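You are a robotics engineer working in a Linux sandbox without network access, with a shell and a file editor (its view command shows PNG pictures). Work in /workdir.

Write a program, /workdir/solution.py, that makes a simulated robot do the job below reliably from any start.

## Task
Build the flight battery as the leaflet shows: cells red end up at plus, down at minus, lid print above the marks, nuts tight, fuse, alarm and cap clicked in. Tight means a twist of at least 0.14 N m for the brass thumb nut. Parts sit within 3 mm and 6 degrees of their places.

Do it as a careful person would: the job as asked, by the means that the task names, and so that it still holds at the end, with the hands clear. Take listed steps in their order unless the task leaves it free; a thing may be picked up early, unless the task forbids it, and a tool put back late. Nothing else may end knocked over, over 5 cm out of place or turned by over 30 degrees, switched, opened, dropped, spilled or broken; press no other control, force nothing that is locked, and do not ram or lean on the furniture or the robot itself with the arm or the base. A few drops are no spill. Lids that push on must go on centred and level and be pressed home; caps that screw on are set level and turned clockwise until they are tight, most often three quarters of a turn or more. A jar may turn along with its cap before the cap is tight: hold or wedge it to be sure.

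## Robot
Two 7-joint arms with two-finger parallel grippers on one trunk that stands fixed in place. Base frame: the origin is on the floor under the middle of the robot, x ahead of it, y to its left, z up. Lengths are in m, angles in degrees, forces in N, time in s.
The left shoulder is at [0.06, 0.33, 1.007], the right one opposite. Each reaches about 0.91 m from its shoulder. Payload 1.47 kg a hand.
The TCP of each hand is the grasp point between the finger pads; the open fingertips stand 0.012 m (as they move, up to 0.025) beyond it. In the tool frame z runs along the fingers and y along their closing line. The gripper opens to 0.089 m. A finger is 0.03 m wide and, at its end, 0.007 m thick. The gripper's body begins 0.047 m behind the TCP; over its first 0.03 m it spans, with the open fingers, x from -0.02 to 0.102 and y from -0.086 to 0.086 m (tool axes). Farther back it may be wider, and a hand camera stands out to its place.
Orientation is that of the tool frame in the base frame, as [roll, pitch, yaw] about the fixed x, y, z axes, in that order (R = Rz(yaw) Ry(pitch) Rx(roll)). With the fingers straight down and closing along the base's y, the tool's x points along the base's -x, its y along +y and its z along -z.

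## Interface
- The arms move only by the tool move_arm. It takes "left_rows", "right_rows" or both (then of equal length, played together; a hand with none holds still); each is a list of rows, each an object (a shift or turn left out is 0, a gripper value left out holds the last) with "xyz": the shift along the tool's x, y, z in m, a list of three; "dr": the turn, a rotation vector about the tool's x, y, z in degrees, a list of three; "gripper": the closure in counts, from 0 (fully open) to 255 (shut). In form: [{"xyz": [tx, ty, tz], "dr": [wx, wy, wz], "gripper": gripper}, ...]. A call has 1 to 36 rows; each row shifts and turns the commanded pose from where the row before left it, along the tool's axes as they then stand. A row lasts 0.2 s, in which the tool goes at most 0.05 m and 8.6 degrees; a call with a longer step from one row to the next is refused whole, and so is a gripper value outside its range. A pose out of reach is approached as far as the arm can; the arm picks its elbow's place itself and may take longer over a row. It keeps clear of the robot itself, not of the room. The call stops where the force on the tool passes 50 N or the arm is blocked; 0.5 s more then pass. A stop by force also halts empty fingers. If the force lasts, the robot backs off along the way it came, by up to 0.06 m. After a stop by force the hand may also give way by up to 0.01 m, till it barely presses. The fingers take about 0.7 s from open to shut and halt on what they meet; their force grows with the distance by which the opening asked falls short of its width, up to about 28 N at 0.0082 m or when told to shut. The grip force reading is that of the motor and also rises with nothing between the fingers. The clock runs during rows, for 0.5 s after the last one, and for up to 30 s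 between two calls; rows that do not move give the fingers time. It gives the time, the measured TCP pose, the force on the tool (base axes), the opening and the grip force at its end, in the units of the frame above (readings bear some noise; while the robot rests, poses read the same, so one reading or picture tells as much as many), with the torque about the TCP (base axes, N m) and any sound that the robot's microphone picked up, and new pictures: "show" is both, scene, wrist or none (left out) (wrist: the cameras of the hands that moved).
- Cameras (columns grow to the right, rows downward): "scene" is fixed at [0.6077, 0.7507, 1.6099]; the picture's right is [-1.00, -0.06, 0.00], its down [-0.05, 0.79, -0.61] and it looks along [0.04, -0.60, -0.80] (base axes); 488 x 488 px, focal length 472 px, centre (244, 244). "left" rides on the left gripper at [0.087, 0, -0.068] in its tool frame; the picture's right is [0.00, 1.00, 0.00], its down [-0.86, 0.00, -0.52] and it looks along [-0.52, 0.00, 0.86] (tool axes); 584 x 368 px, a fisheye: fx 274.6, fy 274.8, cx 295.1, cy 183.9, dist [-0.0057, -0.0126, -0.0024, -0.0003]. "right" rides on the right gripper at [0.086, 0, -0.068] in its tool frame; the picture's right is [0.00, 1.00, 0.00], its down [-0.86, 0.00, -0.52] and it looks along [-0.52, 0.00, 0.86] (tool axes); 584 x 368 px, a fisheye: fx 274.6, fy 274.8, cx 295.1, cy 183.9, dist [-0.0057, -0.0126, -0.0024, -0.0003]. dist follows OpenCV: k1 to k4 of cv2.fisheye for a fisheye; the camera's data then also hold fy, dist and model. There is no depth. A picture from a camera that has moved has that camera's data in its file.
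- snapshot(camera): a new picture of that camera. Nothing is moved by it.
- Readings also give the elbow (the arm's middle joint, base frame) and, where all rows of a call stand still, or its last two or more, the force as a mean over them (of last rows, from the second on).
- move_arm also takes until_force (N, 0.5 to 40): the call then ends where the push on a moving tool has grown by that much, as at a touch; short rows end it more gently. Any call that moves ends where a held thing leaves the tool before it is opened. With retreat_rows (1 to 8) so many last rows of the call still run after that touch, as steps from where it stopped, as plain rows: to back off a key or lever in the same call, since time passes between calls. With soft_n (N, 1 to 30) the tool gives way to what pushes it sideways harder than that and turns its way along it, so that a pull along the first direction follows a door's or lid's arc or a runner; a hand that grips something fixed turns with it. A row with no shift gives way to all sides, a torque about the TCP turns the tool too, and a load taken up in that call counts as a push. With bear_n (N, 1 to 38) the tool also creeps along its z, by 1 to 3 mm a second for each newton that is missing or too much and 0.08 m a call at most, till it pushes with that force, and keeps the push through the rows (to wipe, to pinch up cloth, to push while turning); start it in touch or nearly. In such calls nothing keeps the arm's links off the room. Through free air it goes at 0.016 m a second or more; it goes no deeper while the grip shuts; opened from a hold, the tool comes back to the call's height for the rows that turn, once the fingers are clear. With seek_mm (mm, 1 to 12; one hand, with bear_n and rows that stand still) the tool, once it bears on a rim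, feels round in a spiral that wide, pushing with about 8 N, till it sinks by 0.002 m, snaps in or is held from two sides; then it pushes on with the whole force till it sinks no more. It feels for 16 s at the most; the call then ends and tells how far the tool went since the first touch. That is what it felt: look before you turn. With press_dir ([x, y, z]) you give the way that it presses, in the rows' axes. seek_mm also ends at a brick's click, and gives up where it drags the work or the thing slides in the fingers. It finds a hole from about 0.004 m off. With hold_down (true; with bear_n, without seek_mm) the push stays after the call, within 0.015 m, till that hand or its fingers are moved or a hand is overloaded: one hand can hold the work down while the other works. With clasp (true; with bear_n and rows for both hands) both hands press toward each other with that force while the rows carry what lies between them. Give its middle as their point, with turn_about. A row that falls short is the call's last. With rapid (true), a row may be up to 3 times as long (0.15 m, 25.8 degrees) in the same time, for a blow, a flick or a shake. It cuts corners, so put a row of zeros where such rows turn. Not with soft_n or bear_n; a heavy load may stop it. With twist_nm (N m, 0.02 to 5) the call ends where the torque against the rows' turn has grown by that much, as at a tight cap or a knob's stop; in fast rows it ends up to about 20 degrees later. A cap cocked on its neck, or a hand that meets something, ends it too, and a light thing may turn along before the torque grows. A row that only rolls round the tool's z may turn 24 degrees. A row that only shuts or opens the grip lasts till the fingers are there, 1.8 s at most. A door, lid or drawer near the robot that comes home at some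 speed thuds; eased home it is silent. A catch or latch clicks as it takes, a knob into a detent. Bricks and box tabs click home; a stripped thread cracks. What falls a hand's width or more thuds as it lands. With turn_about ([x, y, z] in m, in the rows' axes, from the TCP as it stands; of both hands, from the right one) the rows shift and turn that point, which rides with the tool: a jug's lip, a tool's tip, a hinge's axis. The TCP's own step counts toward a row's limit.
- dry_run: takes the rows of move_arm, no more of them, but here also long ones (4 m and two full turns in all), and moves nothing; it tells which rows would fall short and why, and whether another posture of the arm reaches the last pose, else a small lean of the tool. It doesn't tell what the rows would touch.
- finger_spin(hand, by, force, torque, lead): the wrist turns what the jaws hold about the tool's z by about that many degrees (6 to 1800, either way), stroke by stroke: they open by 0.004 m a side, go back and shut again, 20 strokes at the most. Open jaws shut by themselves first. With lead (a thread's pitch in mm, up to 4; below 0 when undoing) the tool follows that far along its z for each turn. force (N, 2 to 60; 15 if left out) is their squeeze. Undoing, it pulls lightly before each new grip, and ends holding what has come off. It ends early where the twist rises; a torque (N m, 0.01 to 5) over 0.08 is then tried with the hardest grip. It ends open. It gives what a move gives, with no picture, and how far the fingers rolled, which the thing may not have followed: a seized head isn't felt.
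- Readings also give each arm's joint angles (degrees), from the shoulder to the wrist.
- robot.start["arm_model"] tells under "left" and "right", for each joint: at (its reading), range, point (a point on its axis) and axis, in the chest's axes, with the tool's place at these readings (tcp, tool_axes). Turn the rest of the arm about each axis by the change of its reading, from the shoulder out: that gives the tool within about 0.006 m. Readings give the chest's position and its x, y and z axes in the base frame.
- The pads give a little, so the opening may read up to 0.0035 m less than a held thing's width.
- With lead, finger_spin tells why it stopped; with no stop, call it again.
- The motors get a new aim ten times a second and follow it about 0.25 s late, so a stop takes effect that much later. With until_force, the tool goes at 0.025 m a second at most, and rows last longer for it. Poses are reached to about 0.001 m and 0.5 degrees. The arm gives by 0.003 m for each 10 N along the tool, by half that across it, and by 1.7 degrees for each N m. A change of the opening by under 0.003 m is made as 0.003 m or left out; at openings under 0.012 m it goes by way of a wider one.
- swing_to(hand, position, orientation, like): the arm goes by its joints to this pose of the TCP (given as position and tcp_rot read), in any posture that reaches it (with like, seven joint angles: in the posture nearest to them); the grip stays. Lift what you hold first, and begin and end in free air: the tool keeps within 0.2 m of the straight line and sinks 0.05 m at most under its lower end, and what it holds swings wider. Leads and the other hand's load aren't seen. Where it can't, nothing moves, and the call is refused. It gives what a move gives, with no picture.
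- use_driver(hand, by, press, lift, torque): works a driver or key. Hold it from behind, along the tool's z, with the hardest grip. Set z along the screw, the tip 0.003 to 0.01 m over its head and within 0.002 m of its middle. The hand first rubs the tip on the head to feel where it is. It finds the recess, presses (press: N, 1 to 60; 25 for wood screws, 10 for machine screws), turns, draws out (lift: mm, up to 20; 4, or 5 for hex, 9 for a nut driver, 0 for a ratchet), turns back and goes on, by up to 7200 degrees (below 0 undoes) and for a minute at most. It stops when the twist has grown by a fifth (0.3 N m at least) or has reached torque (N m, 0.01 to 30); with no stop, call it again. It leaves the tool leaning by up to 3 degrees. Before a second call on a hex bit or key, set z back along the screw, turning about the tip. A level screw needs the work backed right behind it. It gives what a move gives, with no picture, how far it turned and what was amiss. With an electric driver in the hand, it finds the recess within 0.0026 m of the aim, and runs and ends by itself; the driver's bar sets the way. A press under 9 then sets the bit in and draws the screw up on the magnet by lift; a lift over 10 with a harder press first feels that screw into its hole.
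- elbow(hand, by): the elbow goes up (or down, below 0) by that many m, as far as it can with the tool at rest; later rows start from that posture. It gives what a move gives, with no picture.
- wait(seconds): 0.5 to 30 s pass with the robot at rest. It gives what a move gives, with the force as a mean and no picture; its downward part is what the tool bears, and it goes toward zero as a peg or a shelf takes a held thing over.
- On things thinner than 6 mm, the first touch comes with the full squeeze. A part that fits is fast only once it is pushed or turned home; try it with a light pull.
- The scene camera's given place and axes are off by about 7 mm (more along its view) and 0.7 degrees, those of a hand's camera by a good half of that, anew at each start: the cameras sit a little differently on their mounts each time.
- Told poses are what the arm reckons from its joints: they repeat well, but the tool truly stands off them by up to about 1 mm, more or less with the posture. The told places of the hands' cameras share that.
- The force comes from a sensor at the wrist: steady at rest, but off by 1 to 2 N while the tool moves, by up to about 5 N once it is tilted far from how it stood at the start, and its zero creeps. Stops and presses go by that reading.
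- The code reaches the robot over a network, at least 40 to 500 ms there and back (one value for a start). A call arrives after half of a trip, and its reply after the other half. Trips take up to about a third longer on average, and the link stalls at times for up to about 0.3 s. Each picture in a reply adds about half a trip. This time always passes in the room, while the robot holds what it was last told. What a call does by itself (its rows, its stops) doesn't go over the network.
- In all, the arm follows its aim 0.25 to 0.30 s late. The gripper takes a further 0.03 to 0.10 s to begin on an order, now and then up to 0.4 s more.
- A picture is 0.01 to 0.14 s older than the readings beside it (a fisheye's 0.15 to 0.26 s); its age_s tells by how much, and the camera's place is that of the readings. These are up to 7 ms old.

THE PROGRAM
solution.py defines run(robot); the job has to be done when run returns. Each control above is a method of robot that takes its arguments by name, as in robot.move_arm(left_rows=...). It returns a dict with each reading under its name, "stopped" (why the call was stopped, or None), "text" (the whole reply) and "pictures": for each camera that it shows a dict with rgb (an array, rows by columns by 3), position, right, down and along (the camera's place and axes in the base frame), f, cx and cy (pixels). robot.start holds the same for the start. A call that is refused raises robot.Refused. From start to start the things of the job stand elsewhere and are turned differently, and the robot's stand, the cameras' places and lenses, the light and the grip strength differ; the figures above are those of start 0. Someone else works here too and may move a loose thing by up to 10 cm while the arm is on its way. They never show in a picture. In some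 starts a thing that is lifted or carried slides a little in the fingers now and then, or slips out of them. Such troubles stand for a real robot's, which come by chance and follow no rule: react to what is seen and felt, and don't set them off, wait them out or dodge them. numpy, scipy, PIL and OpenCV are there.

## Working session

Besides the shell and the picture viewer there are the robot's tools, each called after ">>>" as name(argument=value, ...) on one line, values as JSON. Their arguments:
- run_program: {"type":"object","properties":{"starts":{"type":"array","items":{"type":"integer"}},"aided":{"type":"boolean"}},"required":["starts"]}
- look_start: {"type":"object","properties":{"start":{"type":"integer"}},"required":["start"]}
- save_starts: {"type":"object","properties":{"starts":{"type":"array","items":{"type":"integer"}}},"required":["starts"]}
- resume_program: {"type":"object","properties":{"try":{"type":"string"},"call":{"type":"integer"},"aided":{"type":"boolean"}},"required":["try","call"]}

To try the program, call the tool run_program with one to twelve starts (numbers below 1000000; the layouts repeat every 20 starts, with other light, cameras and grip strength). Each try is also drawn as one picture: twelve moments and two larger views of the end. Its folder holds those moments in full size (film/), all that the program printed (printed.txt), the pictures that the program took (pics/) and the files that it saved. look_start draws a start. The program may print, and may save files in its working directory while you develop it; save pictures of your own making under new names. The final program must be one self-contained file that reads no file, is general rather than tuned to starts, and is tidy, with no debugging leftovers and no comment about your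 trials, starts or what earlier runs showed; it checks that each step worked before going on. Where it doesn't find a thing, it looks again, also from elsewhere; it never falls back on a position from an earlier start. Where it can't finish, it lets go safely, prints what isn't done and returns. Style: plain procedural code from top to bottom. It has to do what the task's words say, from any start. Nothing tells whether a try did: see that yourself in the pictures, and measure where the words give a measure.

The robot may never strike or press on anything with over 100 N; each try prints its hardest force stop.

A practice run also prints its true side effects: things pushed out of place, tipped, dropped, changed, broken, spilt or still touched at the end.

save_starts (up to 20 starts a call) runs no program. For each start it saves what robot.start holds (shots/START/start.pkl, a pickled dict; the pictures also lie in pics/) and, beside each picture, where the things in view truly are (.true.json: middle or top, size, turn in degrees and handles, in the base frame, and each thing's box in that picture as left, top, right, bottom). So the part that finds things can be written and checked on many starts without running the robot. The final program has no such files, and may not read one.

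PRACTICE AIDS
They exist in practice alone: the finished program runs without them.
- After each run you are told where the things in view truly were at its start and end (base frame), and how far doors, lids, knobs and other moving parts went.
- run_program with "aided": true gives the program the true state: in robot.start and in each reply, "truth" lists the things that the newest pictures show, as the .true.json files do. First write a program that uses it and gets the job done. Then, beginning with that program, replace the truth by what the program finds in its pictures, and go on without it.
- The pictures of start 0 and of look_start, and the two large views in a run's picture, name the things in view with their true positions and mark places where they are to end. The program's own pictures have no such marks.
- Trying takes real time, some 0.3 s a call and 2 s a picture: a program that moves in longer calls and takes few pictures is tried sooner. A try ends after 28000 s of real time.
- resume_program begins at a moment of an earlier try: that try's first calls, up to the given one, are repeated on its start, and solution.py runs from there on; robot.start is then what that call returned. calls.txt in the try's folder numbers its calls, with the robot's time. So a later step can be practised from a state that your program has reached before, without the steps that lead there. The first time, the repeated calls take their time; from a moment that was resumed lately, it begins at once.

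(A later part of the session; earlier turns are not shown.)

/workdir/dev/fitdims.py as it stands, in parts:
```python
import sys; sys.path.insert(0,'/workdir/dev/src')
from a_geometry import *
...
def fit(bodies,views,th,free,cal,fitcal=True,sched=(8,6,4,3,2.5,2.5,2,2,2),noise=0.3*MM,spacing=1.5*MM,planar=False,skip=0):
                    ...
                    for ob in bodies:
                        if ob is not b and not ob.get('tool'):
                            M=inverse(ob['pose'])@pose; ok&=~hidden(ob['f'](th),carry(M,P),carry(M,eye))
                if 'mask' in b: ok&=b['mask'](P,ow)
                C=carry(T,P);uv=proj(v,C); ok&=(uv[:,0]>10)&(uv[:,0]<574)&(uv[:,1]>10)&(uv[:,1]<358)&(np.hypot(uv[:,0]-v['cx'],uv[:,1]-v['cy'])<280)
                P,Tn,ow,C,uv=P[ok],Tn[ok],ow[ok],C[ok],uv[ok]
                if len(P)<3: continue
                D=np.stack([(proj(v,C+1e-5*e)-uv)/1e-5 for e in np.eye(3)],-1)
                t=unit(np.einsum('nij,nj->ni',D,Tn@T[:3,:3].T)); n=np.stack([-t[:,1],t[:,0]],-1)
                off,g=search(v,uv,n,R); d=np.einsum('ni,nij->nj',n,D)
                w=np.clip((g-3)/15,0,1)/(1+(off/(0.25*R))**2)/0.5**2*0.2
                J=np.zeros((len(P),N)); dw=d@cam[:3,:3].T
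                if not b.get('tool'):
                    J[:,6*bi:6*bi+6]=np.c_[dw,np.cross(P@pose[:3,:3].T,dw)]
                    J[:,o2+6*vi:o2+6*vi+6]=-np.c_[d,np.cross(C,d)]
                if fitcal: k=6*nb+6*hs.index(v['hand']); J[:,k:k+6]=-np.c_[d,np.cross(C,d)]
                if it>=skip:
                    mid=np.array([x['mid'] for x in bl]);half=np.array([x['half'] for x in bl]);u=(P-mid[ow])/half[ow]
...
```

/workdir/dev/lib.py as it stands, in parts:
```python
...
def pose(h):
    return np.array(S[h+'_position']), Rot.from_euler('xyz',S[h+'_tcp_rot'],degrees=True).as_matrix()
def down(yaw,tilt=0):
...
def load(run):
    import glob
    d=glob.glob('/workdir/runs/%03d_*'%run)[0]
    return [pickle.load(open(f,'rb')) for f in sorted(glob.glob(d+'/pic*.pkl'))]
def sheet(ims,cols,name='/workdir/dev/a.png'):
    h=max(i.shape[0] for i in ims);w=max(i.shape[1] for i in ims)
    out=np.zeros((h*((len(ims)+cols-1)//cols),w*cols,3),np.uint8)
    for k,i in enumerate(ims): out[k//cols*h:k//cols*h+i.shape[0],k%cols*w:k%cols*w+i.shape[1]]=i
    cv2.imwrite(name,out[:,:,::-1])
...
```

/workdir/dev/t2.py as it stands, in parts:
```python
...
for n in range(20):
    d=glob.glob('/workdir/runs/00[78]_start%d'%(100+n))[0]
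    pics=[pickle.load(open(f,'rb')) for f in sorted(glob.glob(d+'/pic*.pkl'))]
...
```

View /workdir/dev/a.png

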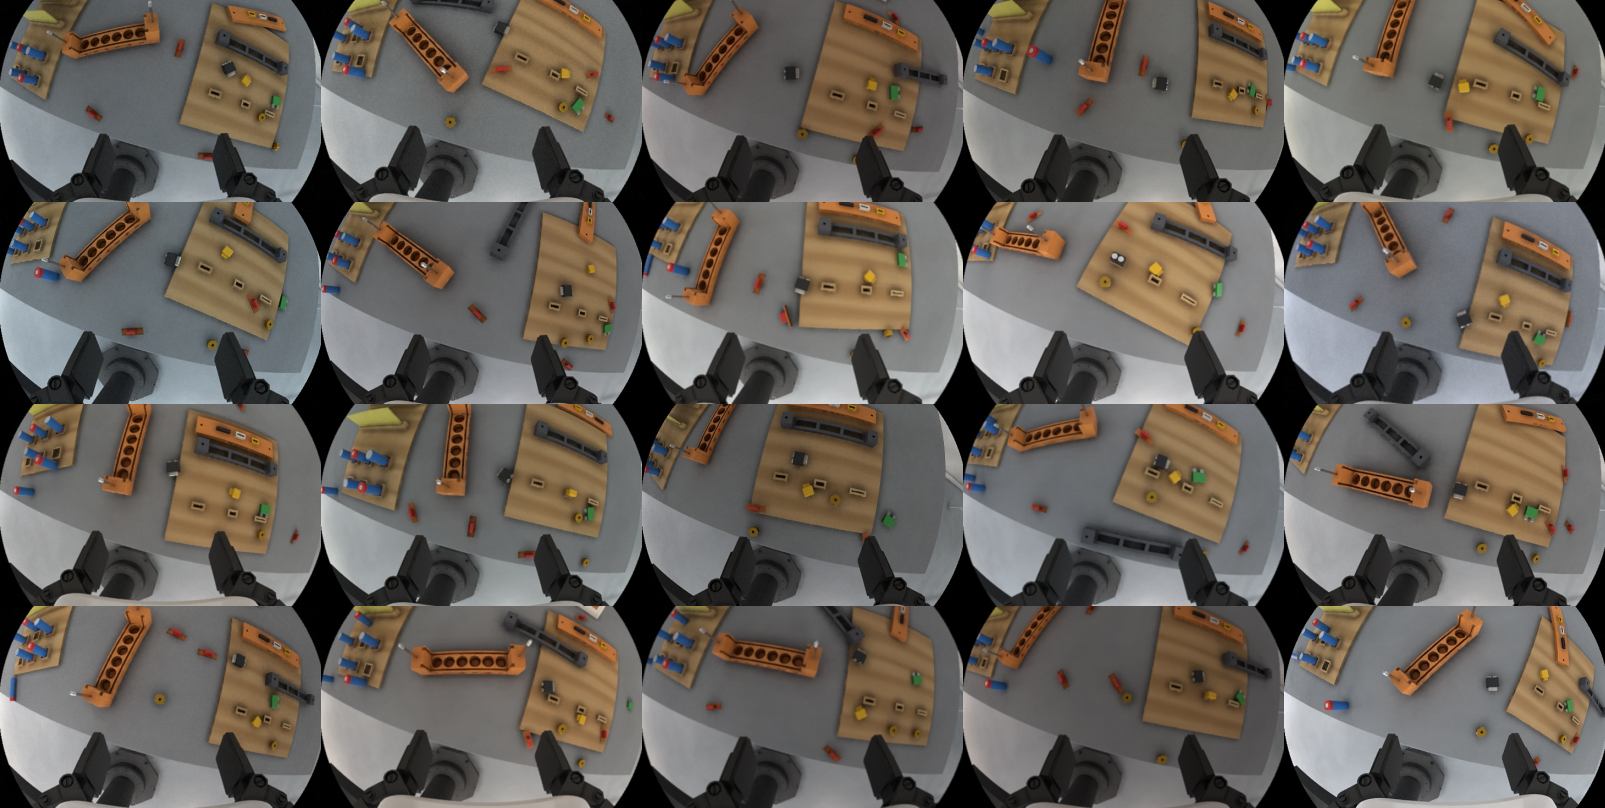

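View /workdir/dev/b.png

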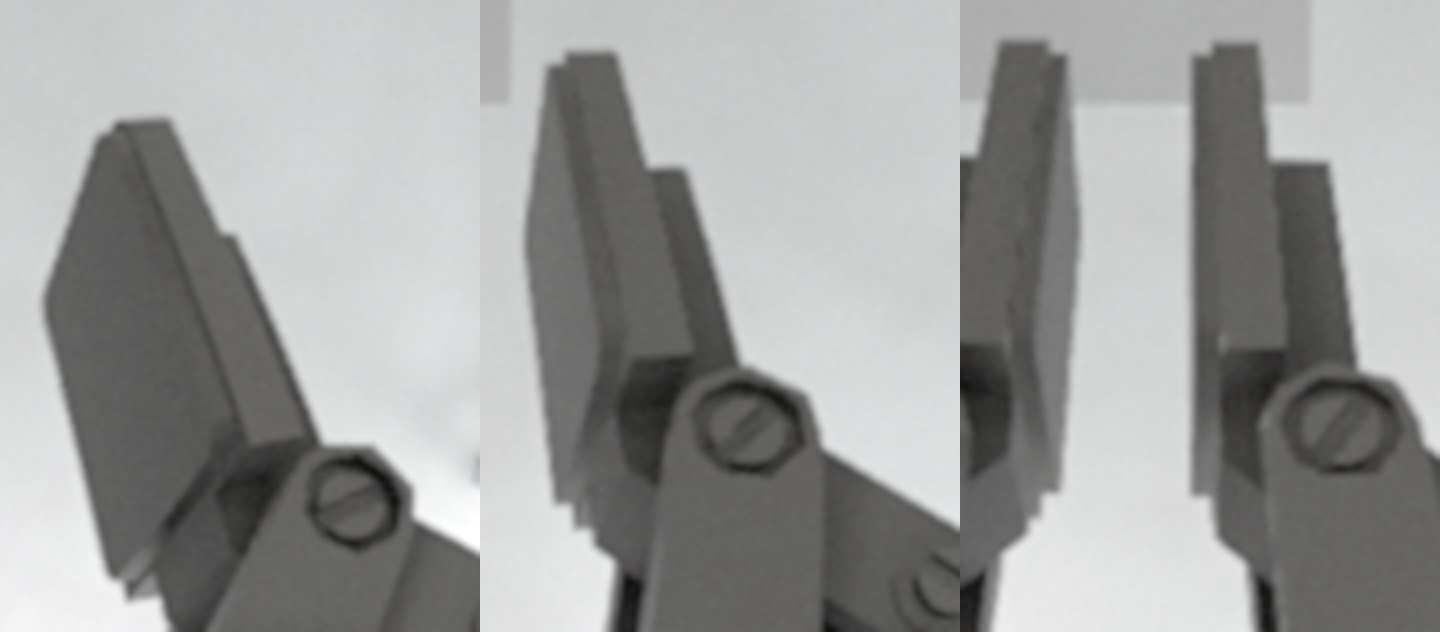

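```bash
cd /workdir/dev/src && cat > a_geometry.py <<'E'
"""Builds the flight battery: finds each part with the hand cameras, then fits it."""
from functools import lru_cache
from itertools import product

import cv2
import numpy as np
from scipy import ndimage
from scipy.spatial.transform import Rotation

MM = 0.001
DEGREE = np.pi / 180
TABLE = 0.740
X, Y, Z = np.eye(3)
HANDS = ("left", "right")
OTHER = {"left": "right", "right": "left"}

readings = {}  # the robot's latest readings
aims = {}      # each hand's commanded pose
mounts = {}    # each camera's offset from its told place
whites = {}    # how each camera sees the table's grey
things = []    # all that has been found


# ---------------------------------------------------------------- poses

def unit(v):
    return v / (np.linalg.norm(v, axis=-1, keepdims=True) + 1e-12)


def turn(axis, degrees):
    return cv2.Rodrigues(unit(np.array(axis, float)) * degrees * DEGREE)[0]


def turn_vector(rotation):
    return Rotation.from_matrix(rotation).as_rotvec()


def angle_between(a, b):
    return np.degrees(np.arccos(np.clip(np.dot(unit(a), unit(b)), -1, 1)))


def turn_onto(a, b):
    """The shortest turn that takes direction a onto direction b."""
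    axis = np.cross(a, b)
    return turn(axis if np.linalg.norm(axis) > 1e-9 else np.cross(a, X + 0.01 * Y), angle_between(a, b))


def frame(position=(0, 0, 0), rotation=np.eye(3)):
    pose = np.eye(4)
    pose[:3, :3], pose[:3, 3] = rotation, position
    return pose


def inverse(pose):
    return frame(-pose[:3, :3].T @ pose[:3, 3], pose[:3, :3].T)


def carry(pose, points):
    return points @ pose[:3, :3].T + pose[:3, 3]


def shifted(pose, shift):
    return frame(pose[:3, 3] + shift, pose[:3, :3])


def twisted(twists):
    """Poses from twists: a shift and a rotation vector each."""
    flat = np.reshape(twists, (-1, 6))
    poses = np.tile(np.eye(4), (len(flat), 1, 1))
    poses[:, :3, :3], poses[:, :3, 3] = Rotation.from_rotvec(flat[:, 3:]).as_matrix(), flat[:, :3]
    return poses.reshape(np.shape(twists)[:-1] + (4, 4))


def twist_between(start, end):
    """The twist, in the start's own axes, that leads to the end."""
    step = inverse(start) @ end
    return np.r_[step[:3, 3], turn_vector(step[:3, :3])]


def spread(mm, degrees):
    return np.r_[np.broadcast_to(mm, 3) * MM, np.broadcast_to(degrees, 3) * DEGREE]


# ---------------------------------------------------------------- bodies made of blocks

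def box(colour, x, y, z):
    """A block given by its ranges in mm; one number stands for a range about zero."""
    spans = np.array([(-s, s) if np.isscalar(s) else sorted(s) for s in (x, y, z)], float) * MM
    return {"colour": colour, "round": False, "mid": spans.mean(1), "half": np.ptp(spans, axis=1) / 2}


def slab(colour, middle, half, z):
    """A block given by its middle and half sizes in plan."""
    return box(colour, *[(m - h, m + h) for m, h in zip(middle, half)], z)


def rod(colour, x, radius, z):
    """An upright cylinder on the x axis."""
    return {**slab(colour, (x, 0), (radius, radius), z), "round": True}


def mirrored(axis, *blocks):
    return [{**block, "mid": block["mid"] * flip} for block in blocks for flip in (1, 1 - 2 * axis)]


def distance_to(block, points):
    """Signed distance from points to a block's surface."""
    a, b, c = (np.abs(points[..., k] - block["mid"][k]) - block["half"][k] for k in range(3))
    if block["round"]:
        a = np.hypot(a + block["half"][0], b + block["half"][1]) - block["half"][0]
        b = np.minimum(a, 0)
    outside = np.sqrt(np.maximum(a, 0) ** 2 + np.maximum(b, 0) ** 2 + np.maximum(c, 0) ** 2)
    return outside + np.minimum(np.maximum(np.maximum(a, b), c), 0)


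def block_at(blocks, points):
    """Index of the block that fills each point, or -1; a hole cuts the blocks before it."""
    found = np.full(points.shape[:-1], -1)
    for index, block in enumerate(blocks):
        found[distance_to(block, points) < 0] = -1 if block["colour"] == "hole" else index
    return found


def passage(block, eye, rays):
    """How far along the rays a block begins and ends."""
    start, half = (eye - block["mid"]).astype(np.float32), block["half"].astype(np.float32)
    middle, reach = -start[:, None] / rays, half[:, None] / np.abs(rays)
    if not block["round"]:
        return (middle - reach).max(0), (middle + reach).min(0)
    flat = rays[0] ** 2 + rays[1] ** 2
    nearest = -(start[0] * rays[0] + start[1] * rays[1]) / flat
    miss = (start[0] * rays[1] - start[1] * rays[0]) ** 2 / flat
    chord = np.sqrt(np.maximum(half[0] ** 2 - miss, 0) / flat)
    return np.maximum(middle[2] - reach[2], nearest - chord), np.minimum(middle[2] + reach[2], nearest + chord)


def cast(blocks, eye, rays):
    """The distance to the first surface that each unit ray meets, and that block's index or -1."""
    rays = np.ascontiguousarray(np.where(np.abs(rays) < 1e-7, 1e-7, rays).T, np.float32)
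    passages = [passage(block, eye, rays) for block in blocks]
    holes = [(k, *passages[k]) for k, block in enumerate(blocks) if block["colour"] == "hole"]
    depth, found = np.full(rays.shape[1], np.inf, np.float32), np.full(rays.shape[1], -1)
    for index, (block, (enter, leave)) in enumerate(zip(blocks, passages)):
        if block["colour"] != "hole":
            for _, begin, end in 2 * [hole for hole in holes if hole[0] > index]:
                enter = np.where((begin - 0.01 * MM < enter) & (enter < end), end, enter)
            hit = (enter > 0) & (enter < leave - 0.01 * MM) & (enter < depth + 0.01 * MM)
            depth[hit], found[hit] = enter[hit], index
    return depth, found


def steps_across(half, spacing):
    count = max(1, round(2 * half / spacing))
    return (np.arange(count) + 0.5) / count * 2 - 1


def outwards(radius, spacing):
    angles = np.pi * steps_across(max(np.pi * radius, 4 * spacing), spacing)
    return np.c_[np.cos(angles), np.sin(angles), 0 * angles]


def rim_samples(block, spacing):
    """Rows of (place in block units, normal of one face, normal of the other) along a block's edges."""
    if block["round"]:
        return [(out + end, out, end) for out in outwards(block["half"][0], spacing) for end in (Z, -Z)]
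    return [(t * along + a + b, a, b)
            for k, (along, one, other) in enumerate(((X, Y, Z), (Y, Z, X), (Z, X, Y)))
            for t in steps_across(block["half"][k], spacing) for a in (one, -one) for b in (other, -other)]


def edge_samples(blocks, spacing):
    """Points and tangents of the outer edges and colour borders of a body."""
    colours = np.array([block["colour"] for block in blocks] + ["hole"])
    points, tangents = [], []
    for index, block in enumerate(blocks):
        place, one, other = np.array(rim_samples(block, spacing)).transpose(1, 0, 2)
        at = block["mid"] + place * block["half"]
        around = np.array([block_at(blocks, at + 0.2 * MM * (a * one + b * other))
                           for a in (-1, 1) for b in (-1, 1)])
        filled = (around >= 0).sum(0)
        mixed = ((around >= 0) & (colours[around] != block["colour"])).any(0)
        if block["colour"] == "hole":
            keep = filled == 1
        else:
            keep = (around[0] == index) & ((filled == 1) | (mixed & (filled < 4)))
        points.append(at[keep])
        tangents.append(np.cross(one, other)[keep])
    return np.concatenate(points), np.concatenate(tangents)


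def outline_samples(shape, eye):
    """The edge samples of a body, with the flanks of its cylinders as the eye sees them."""
    points, tangents = ([part] for part in shape["edges"])
    for block in shape["blocks"]:
        towards = (eye - block["mid"]) * [1, 1, 0]
        cosine = block["half"][0] / (np.linalg.norm(towards) + 1e-9)
        if block["round"] and block["colour"] != "hole" and cosine < 1 and block["half"][2] > MM:
            heights = steps_across(block["half"][2], shape["spacing"])[:, None] * block["half"][2] * Z
            for side in (-1, 1):
                out = cosine * unit(towards) + side * np.sqrt(1 - cosine ** 2) * np.cross(Z, unit(towards))
                points.append(block["mid"] + out * block["half"][0] + heights)
                tangents.append(np.tile(Z, (len(heights), 1)))
    return np.concatenate(points), np.concatenate(tangents)


def face_samples(block, spacing):
    """Rows of (place in block units, normal scaled by the area it stands for) on a block's faces."""
    half, rows = block["half"], []
    if block["round"]:
        around, heights = outwards(half[0], spacing), steps_across(half[2], spacing)
        area = 4 * np.pi * half[0] * half[2] / len(around) / len(heights)
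        rows += [(out + t * Z, out * area) for out in around for t in heights]
    for i, j, k in [(0, 1, 2)] if block["round"] else [(0, 1, 2), (1, 2, 0), (2, 0, 1)]:
        cells = list(product(steps_across(half[i], spacing), steps_across(half[j], spacing)))
        area, axes = 4 * half[i] * half[j] / len(cells), np.eye(3)
        rows += [(a * axes[i] + b * axes[j] + side * axes[k], side * axes[k] * area)
                 for a, b in cells for side in (-1, 1) if not block["round"] or np.hypot(a, b) < 1]
    return rows


def surface_samples(blocks, spacing):
    """Points, area-scaled normals and colours of a body's surface, sorted by colour."""
    points, normals, colours = [], [], []
    for index, block in enumerate(blocks):
        place, normal = np.array(face_samples(block, spacing)).transpose(1, 0, 2)
        at = block["mid"] + place * block["half"]
        if block["colour"] == "hole":
            normal = -normal
        under, over = (block_at(blocks, at + side * 0.1 * MM * unit(normal)) for side in (-1, 1))
        keep = (over < 0) & ((under >= 0) if block["colour"] == "hole" else (under == index))
        points += list(at[keep])
        normals += list(normal[keep])
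        colours += [blocks[k]["colour"] for k in under[keep]]
    order = np.argsort(colours, kind="stable")
    return np.array(points)[order], np.array(normals)[order], np.array(colours)[order]


E
cat > ../finger.py <<'E'
import sys; sys.path.insert(0,'/workdir/dev/src')
from a_geometry import *
import lib, pickle, glob
np.set_printoptions(precision=2,suppress=True,linewidth=170)
def proj(v,C):
    x,y,z=C[...,0],C[...,1],C[...,2]; r=np.hypot(x,y)+1e-12; th=np.arctan2(r,z); k=v['dist']; t2=th*th
    d=th*(1+t2*(k[0]+t2*(k[1]+t2*(k[2]+t2*k[3]))))/r
    return np.stack([v['cx']+v['f']*x*d,v['cy']+v['fy']*y*d],-1)
th=dict(px=14.5,pt=2,pi=0.8,pl=37,thk=6.7,rx=8,rt=12,ri=9,g0=0,g1=0,z1=0,z2=0,wx=15,bias=0)
def blocks(th,w):
    w=w*1000; t=12+np.sqrt(55**2-(w/2-8.9)**2)-42.04+th['z1']*(w<60)+th['z2']*(w<20); h=w/2+th['g0']+th['g1']*(w<20)
    return mirrored(Y,box('black',th['px'],(h,h+th['pt']),(t-th['pl'],t-th['pi'])),box('black',th['wx'],(h+th['pt'],h+th['thk']),(t-38,t)),box('black',th['rx'],(h+th['thk'],h+th['rt']),(t-38,t-th['ri']))),t
def rows(v,cal,R,free):
    bl,t=blocks(th,v['width']); P,Tn=edge_samples(bl,1.2*MM); T=inverse(v['told']@twisted(cal))@v['tool']; eye=inverse(T)[:3,3]
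    side=unit(np.cross(Tn,P-eye))*0.5*MM
    a,b=[cast(bl,eye,unit(P+s*side-eye))[1]>=0 for s in(-1,1)]
    ok=(a!=b)&(P[:,2]>(t-24)*MM); side=side*np.where(a,1,-1)[:,None]
    P,Tn,side=P[ok],Tn[ok],side[ok]; C=carry(T,P); uv=proj(v,C)
    D=np.stack([(proj(v,C+1e-5*e)-uv)/1e-5 for e in np.eye(3)],-1)
    tt=unit(np.einsum('nij,nj->ni',D,Tn@T[:3,:3].T)); n=np.stack([-tt[:,1],tt[:,0]],-1); n*=np.sign((n*(proj(v,carry(T,P+side))-uv)).sum(1))[:,None]
    s=np.arange(-R-0.5,R+0.51,0.5); q=(uv[:,None]+n[:,None]*s[None,:,None]).astype(np.float32)
    pr=cv2.remap(v['img'],q[...,0],q[...,1],cv2.INTER_CUBIC); g=pr[:,2:]-pr[:,:-2]; s=s[1:-1]
    sc=g[:,1:-1]*((g[:,1:-1]>=g[:,:-2])&(g[:,1:-1]>=g[:,2:]))*(pr[:,:-4]<0.8*v['white']); i=sc.argmax(1)+1; k=np.arange(len(i))
    A,B,Cc=g[k,i-1],g[k,i],g[k,i+1]; off=s[i]+0.25*(A-Cc)/np.minimum(A-2*B+Cc,-1e-6)-th['bias']
    w=np.clip((sc.max(1)-3)/10,0,1)/(1+(off/(0.25*R))**2)
    d=np.einsum('ni,nij->nj',n,D); J=-np.c_[d,np.cross(C,d)]
    ow=np.argmin([abs(distance_to(x,P)) for x in bl],0)
    mid=np.array([x['mid'] for x in bl]);half=np.array([x['half'] for x in bl]);u=(P-mid[ow])/half[ow]; K=np.zeros((len(P),len(free)))
    for k,f in enumerate(free):
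        b2=blocks({**th,f:th[f]+0.01},v['width'])[0];m2=np.array([x['mid'] for x in b2]);h2=np.array([x['half'] for x in b2])
        K[:,k]=(((m2[ow]+u*h2[ow]-P)/0.01)@T[:3,:3].T*d).sum(1) if f!='bias' else 1
    return J,K,off,w,uv
cams=[]
for n in range(20):
    d=glob.glob('/workdir/runs/00[78]_start%d'%(100+n))[0]
    pics=[pickle.load(open(f,'rb')) for f in sorted(glob.glob(d+'/pic*.pkl'))]
    for h in HANDS:
        vs=[]
        for p in pics:
            if p['tag']=='finger' and p['cam']==h:
                img=cv2.GaussianBlur(p['rgb'].astype(np.float32).mean(2),(0,0),0.6)
                vs.append(dict(p,told=frame(p['position'],Rotation.from_matrix(np.array([p['right'],p['down'],p['along']]).T).as_matrix()),tool=frame(*p['tcp']),img=img,white=np.median(img[100:200,260:320])))
        cams.append(dict(n=n,h=h,vs=vs,cal=np.zeros(6)))
pr=spread(3,0.4)
for it,R in enumerate([25,20,15,10,6,4,3,2,2,2,2,2,2,2]):
    free=[k for k in th if k not in('wx',)] if it>5 else []
    N=6*len(cams)+len(free);H=np.zeros((N,N));g=np.zeros(N);res=[]
    for ci,c in enumerate(cams):
        idx=np.r_[6*ci:6*ci+6,6*len(cams):N]; rr=[]
        for v in c['vs']:
            J,K,off,w,uv=rows(v,c['cal'],R,free); A=np.c_[J,K]; w=w/max(1,R/2)**2; H[np.ix_(idx,idx)]+=A.T@(A*w[:,None]); g[idx]+=A.T@(w*off); rr.append(off[w>0]); v['uv']=uv
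        c['res']=np.median(abs(np.concatenate(rr)))
        H[6*ci:6*ci+6,6*ci:6*ci+6]+=np.diag(1/pr**2); g[6*ci:6*ci+6]-=c['cal']/pr**2
    H[6*len(cams):,6*len(cams):]+=np.eye(len(free))
    dx=np.linalg.solve(H,g)
    for ci,c in enumerate(cams): c['cal']+=dx[6*ci:6*ci+6]
    for k,f in enumerate(free): th[f]+=dx[6*len(cams)+k]
print({k:round(v,2) for k,v in th.items()}); print(np.array([c['res'] for c in cams]))
A=np.array([c['cal']/spread(1,1) for c in cams]); print(A.mean(0),A.std(0),abs(A).max(0)); print(np.sqrt(np.diag(np.linalg.inv(H)))[:6]/spread(1,1))
print([(v['width'],v['f'],v['cx'],v['cy']) for v in cams[0]['vs']+cams[3]['vs']])
pickle.dump({(c['n'],c['h']):c['cal'] for c in cams},open('fcal.pkl','wb'))
ims=[]
for v,sl in zip(cams[15]['vs'],[(370,490),(320,440),(240,360)]):
    im=cv2.resize((255*(v['rgb'][210:368,sl[0]:sl[1]]/255.)**0.6).astype(np.uint8),None,fx=4,fy=4,interpolation=cv2.INTER_CUBIC)
    for p in v['uv']: cv2.circle(im,tuple(((p-[sl[0],210]+0.5)*4).astype(int).tolist()),1,(255,0,0),-1)
    ims.append(im)
lib.sheet(ims,3)
E
cd .. && time python finger.py
```

```text
{'px': np.float64(14.72), 'pt': np.float64(2.13), 'pi': np.float64(-0.75), 'pl': np.float64(37.0), 'thk': np.float64(6.67), 'rx': np.float64(7.28), 'rt': np.float64(13.47), 'ri': np.float64(8.74), 'g0': np.float64(0.24), 'g1': np.float64(0.05), 'z1': np.float64(-0.16), 'z2': np.float64(-0.05), 'wx': 15, 'bias': np.float64(0.45)}
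[0.23 0.23 0.17 0.18 0.25 0.2  0.18 0.17 0.23 0.2  0.17 0.22 0.17 0.22 0.17 0.19 0.2  0.16 0.18 0.23 0.22 0.19 0.25 0.17 0.18 0.18 0.17 0.19 0.25 0.15 0.18 0.2  0.2
 0.15 0.2  0.2  0.26 0.16 0.22 0.22]
[ 0.18 -0.63  0.23  0.03  0.06  0.01] [2.76 2.68 4.27 0.15 0.27 0.27] [ 6.83  5.79 10.26  0.46  0.49  0.67]
[0.35 0.57 0.24 0.29 0.16 0.08]
[(0.0887, 274.6, 295.1, 183.9), (0.044, 274.6, 295.1, 183.9), (0.0121, 274.6, 295.1, 183.9), (0.0887, 274.6, 295.1, 183.9), (0.0443, 274.6, 295.1, 183.9), (0.0124, 274.6, 295.1, 183.9)]
real	0m14.118s
user	0m14.252s
sys	0m0.139s
```

View /workdir/dev/a.png

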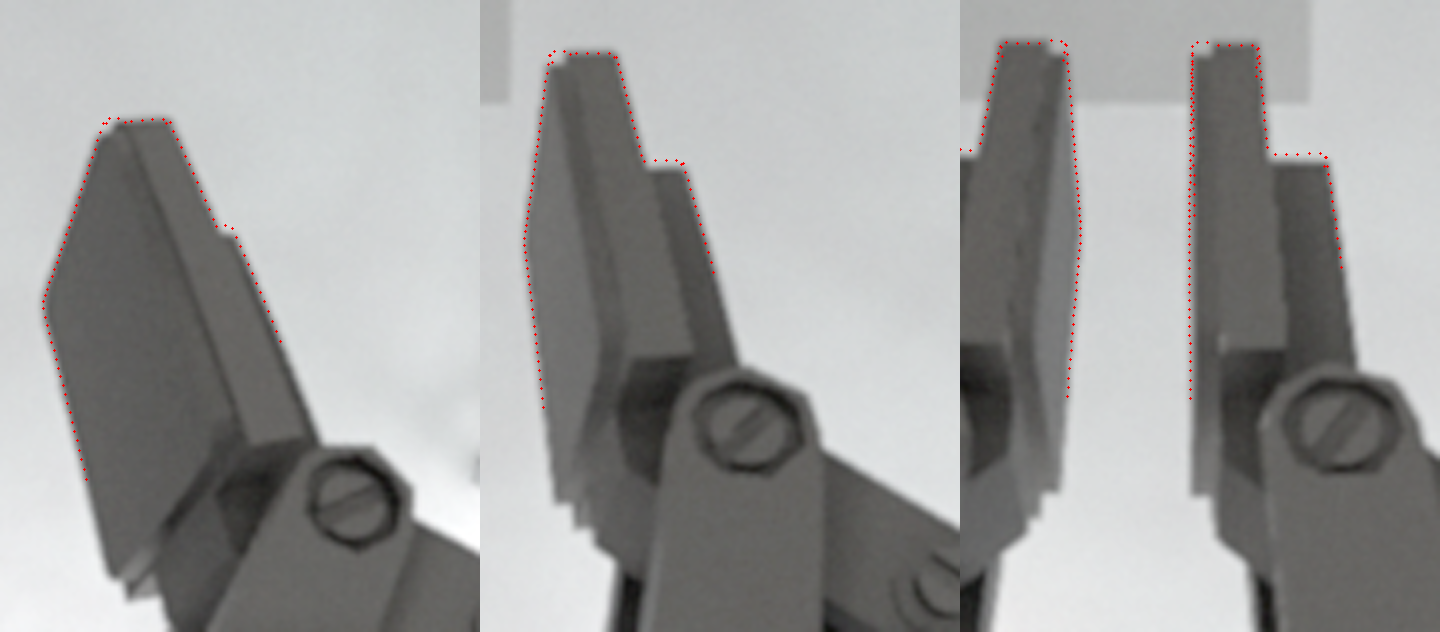

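```bash
cd /workdir/dev && sed -i "s/^th=dict.*/th=dict(px=14,pt=2,pi=1,pl=37,thk=6.5,rx=7,rt=13,ri=10,g0=0,g1=0,z1=0,z2=0,wx=15,bias=0)/; s/not in('wx',)/not in('wx','bias','g1','z1','z2')/; s/edge_samples(bl,1.2\*MM)/edge_samples(bl,0.8*MM)/; s/\[25,20,15,10,6,4,3,2,2,2,2,2,2,2\]/[25,20,15,10,6,4,3,3,3,2,2,2,1.5,1.5,1.5,1.5]/" finger.py && python finger.py
```

```text
{'px': np.float64(15.47), 'pt': np.float64(1.52), 'pi': np.float64(-1.21), 'pl': np.float64(37.0), 'thk': np.float64(6.87), 'rx': np.float64(7.0), 'rt': np.float64(13.8), 'ri': np.float64(9.09), 'g0': np.float64(0.15), 'g1': 0, 'z1': 0, 'z2': 0, 'wx': 15, 'bias': 0}
[0.19 0.19 0.14 0.14 0.22 0.19 0.15 0.15 0.19 0.2  0.15 0.17 0.14 0.22 0.14 0.17 0.17 0.11 0.14 0.18 0.2  0.14 0.19 0.14 0.15 0.15 0.15 0.2  0.22 0.12 0.17 0.18 0.17
 0.13 0.17 0.18 0.22 0.17 0.18 0.21]
[ 0.16 -0.4   0.47  0.07  0.07 -0.  ] [2.76 2.68 4.29 0.19 0.28 0.27] [ 6.74  5.7  10.58  0.65  0.55  0.69]
[0.29 0.51 0.2  0.26 0.13 0.06]
[(0.0887, 274.6, 295.1, 183.9), (0.044, 274.6, 295.1, 183.9), (0.0121, 274.6, 295.1, 183.9), (0.0887, 274.6, 295.1, 183.9), (0.0443, 274.6, 295.1, 183.9), (0.0124, 274.6, 295.1, 183.9)]
```

View /workdir/dev/a.png

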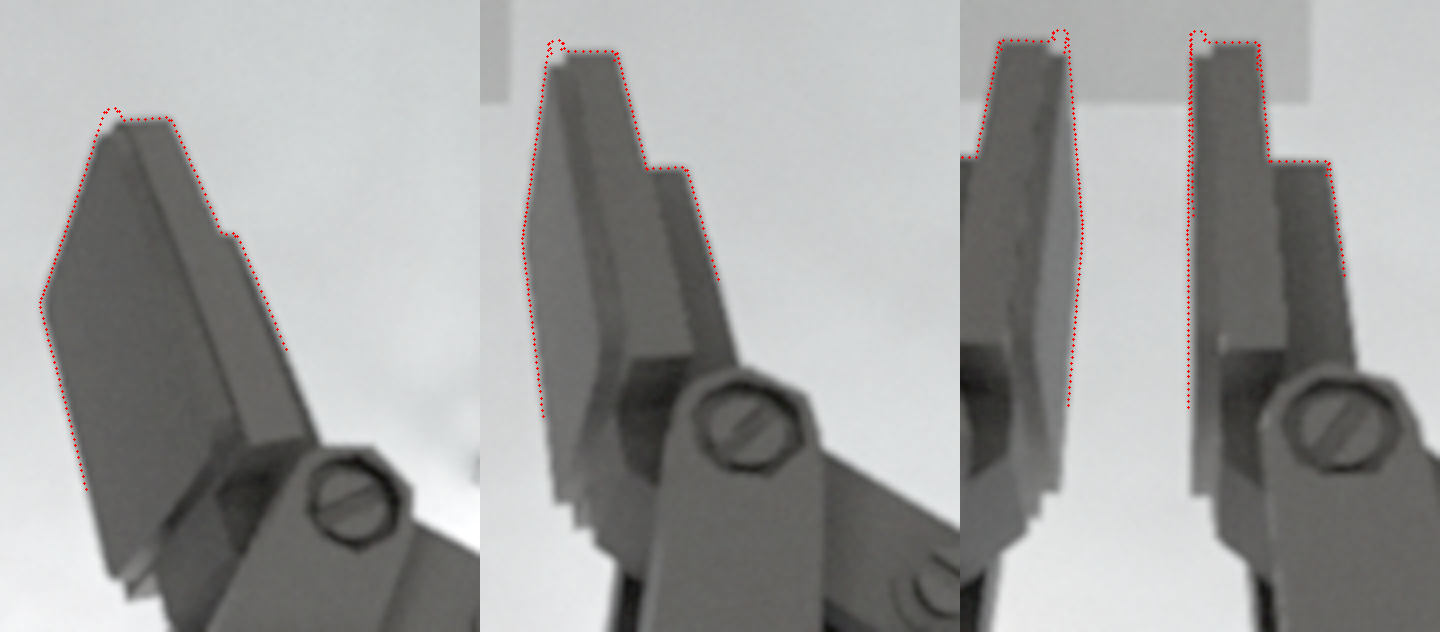

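```bash
cd /workdir/dev && sed -i "s/^th=dict.*/th=dict(px=15,pt=2,pi=0.5,pl=37,thk=6.8,rx=7,rt=13.8,ri=9,g0=0,g1=0,z1=0,z2=0,wx=16.5,bias=0)/; s/not in('wx','bias','g1','z1','z2')/not in('px','bias','g1','z1','z2')/" finger.py && python finger.py | head -7;  sed -i "s/not in('px','bias','g1','z1','z2')/not in('px','bias','pi')/" finger.py && python finger.py | head -7
```

```text
{'px': 15, 'pt': np.float64(2.36), 'pi': np.float64(-1.25), 'pl': np.float64(37.0), 'thk': np.float64(6.84), 'rx': np.float64(7.59), 'rt': np.float64(13.78), 'ri': np.float64(9.05), 'g0': np.float64(0.16), 'g1': 0, 'z1': 0, 'z2': 0, 'wx': np.float64(15.63), 'bias': 0}
[0.2  0.19 0.14 0.14 0.22 0.2  0.16 0.15 0.19 0.2  0.15 0.17 0.15 0.22 0.15 0.18 0.17 0.12 0.15 0.2  0.21 0.15 0.2  0.15 0.14 0.15 0.15 0.2  0.22 0.12 0.17 0.17 0.18
 0.13 0.17 0.2  0.22 0.18 0.19 0.2 ]
[ 0.16 -0.89  0.16  0.09  0.07 -0.  ] [2.76 2.68 4.29 0.19 0.28 0.27] [ 6.74  5.99 10.27  0.66  0.54  0.69]
[0.29 0.51 0.2  0.26 0.13 0.06]
[(0.0887, 274.6, 295.1, 183.9), (0.044, 274.6, 295.1, 183.9), (0.0121, 274.6, 295.1, 183.9), (0.0887, 274.6, 295.1, 183.9), (0.0443, 274.6, 295.1, 183.9), (0.0124, 274.6, 295.1, 183.9)]
{'px': 15, 'pt': np.float64(2.19), 'pi': 0.5, 'pl': np.float64(37.0), 'thk': np.float64(7.1), 'rx': np.float64(7.03), 'rt': np.float64(13.89), 'ri': np.float64(9.59), 'g0': np.float64(-0.06), 'g1': np.float64(0.08), 'z1': np.float64(-0.91), 'z2': np.float64(-0.15), 'wx': np.float64(14.71), 'bias': 0}
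[0.22 0.19 0.18 0.19 0.26 0.2  0.19 0.18 0.24 0.19 0.16 0.22 0.18 0.23 0.18 0.22 0.21 0.19 0.22 0.2  0.22 0.17 0.23 0.18 0.19 0.19 0.17 0.23 0.25 0.18 0.2  0.2  0.23
 0.18 0.2  0.22 0.28 0.19 0.19 0.26]
[ 0.2   0.38 -0.6   0.06  0.05  0.01] [2.77 2.65 4.26 0.16 0.28 0.28] [6.74 6.33 9.39 0.53 0.54 0.72]
[0.31 0.54 0.22 0.28 0.14 0.07]
[(0.0887, 274.6, 295.1, 183.9), (0.044, 274.6, 295.1, 183.9), (0.0121, 274.6, 295.1, 183.9), (0.0887, 274.6, 295.1, 183.9), (0.0443, 274.6, 295.1, 183.9), (0.0124, 274.6, 295.1, 183.9)]
```

```bash
cd /workdir/dev && sed -i "s/^th=dict.*/th=dict(px=12.5,pf=15,pt=2,pi=-1,pl=37,thk=6.8,rx=7,rt=13.8,ri=9,g0=0,g1=0,z1=0,z2=0,wx=15,bias=0)/; s/not in('px','bias','pi')/not in('wx','bias','g1','z2')/; s/box('black',th\['px'\],/box('black',(-th['pf'],th['px']),/" finger.py && python finger.py | head -6 | cut -c1-420
```

```text
{'px': np.float64(12.22), 'pf': np.float64(15.49), 'pt': np.float64(1.61), 'pi': np.float64(-1.25), 'pl': np.float64(37.0), 'thk': np.float64(6.87), 'rx': np.float64(7.0), 'rt': np.float64(13.79), 'ri': np.float64(9.12), 'g0': np.float64(0.16), 'g1': 0, 'z1': np.float64(0.06), 'z2': 0, 'wx': 15, 'bias': 0}
[0.21 0.2  0.14 0.14 0.23 0.19 0.16 0.15 0.2  0.2  0.15 0.18 0.15 0.23 0.14 0.18 0.17 0.11 0.15 0.19 0.21 0.14 0.2  0.14 0.15 0.15 0.15 0.19 0.23 0.13 0.18 0.18 0.18
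 0.14 0.17 0.2  0.22 0.18 0.19 0.2 ]
[ 0.17 -0.35  0.44  0.11  0.06  0.  ] [2.74 2.67 4.3  0.19 0.28 0.27] [ 6.77  5.77 10.54  0.68  0.52  0.69]
[0.29 0.49 0.2  0.26 0.13 0.06]
[(0.0887, 274.6, 295.1, 183.9), (0.044, 274.6, 295.1, 183.9), (0.0121, 274.6, 295.1, 183.9), (0.0887, 274.6, 295.1, 183.9), (0.0443, 274.6, 295.1, 183.9), (0.0124, 274.6, 295.1, 183.9)]
```

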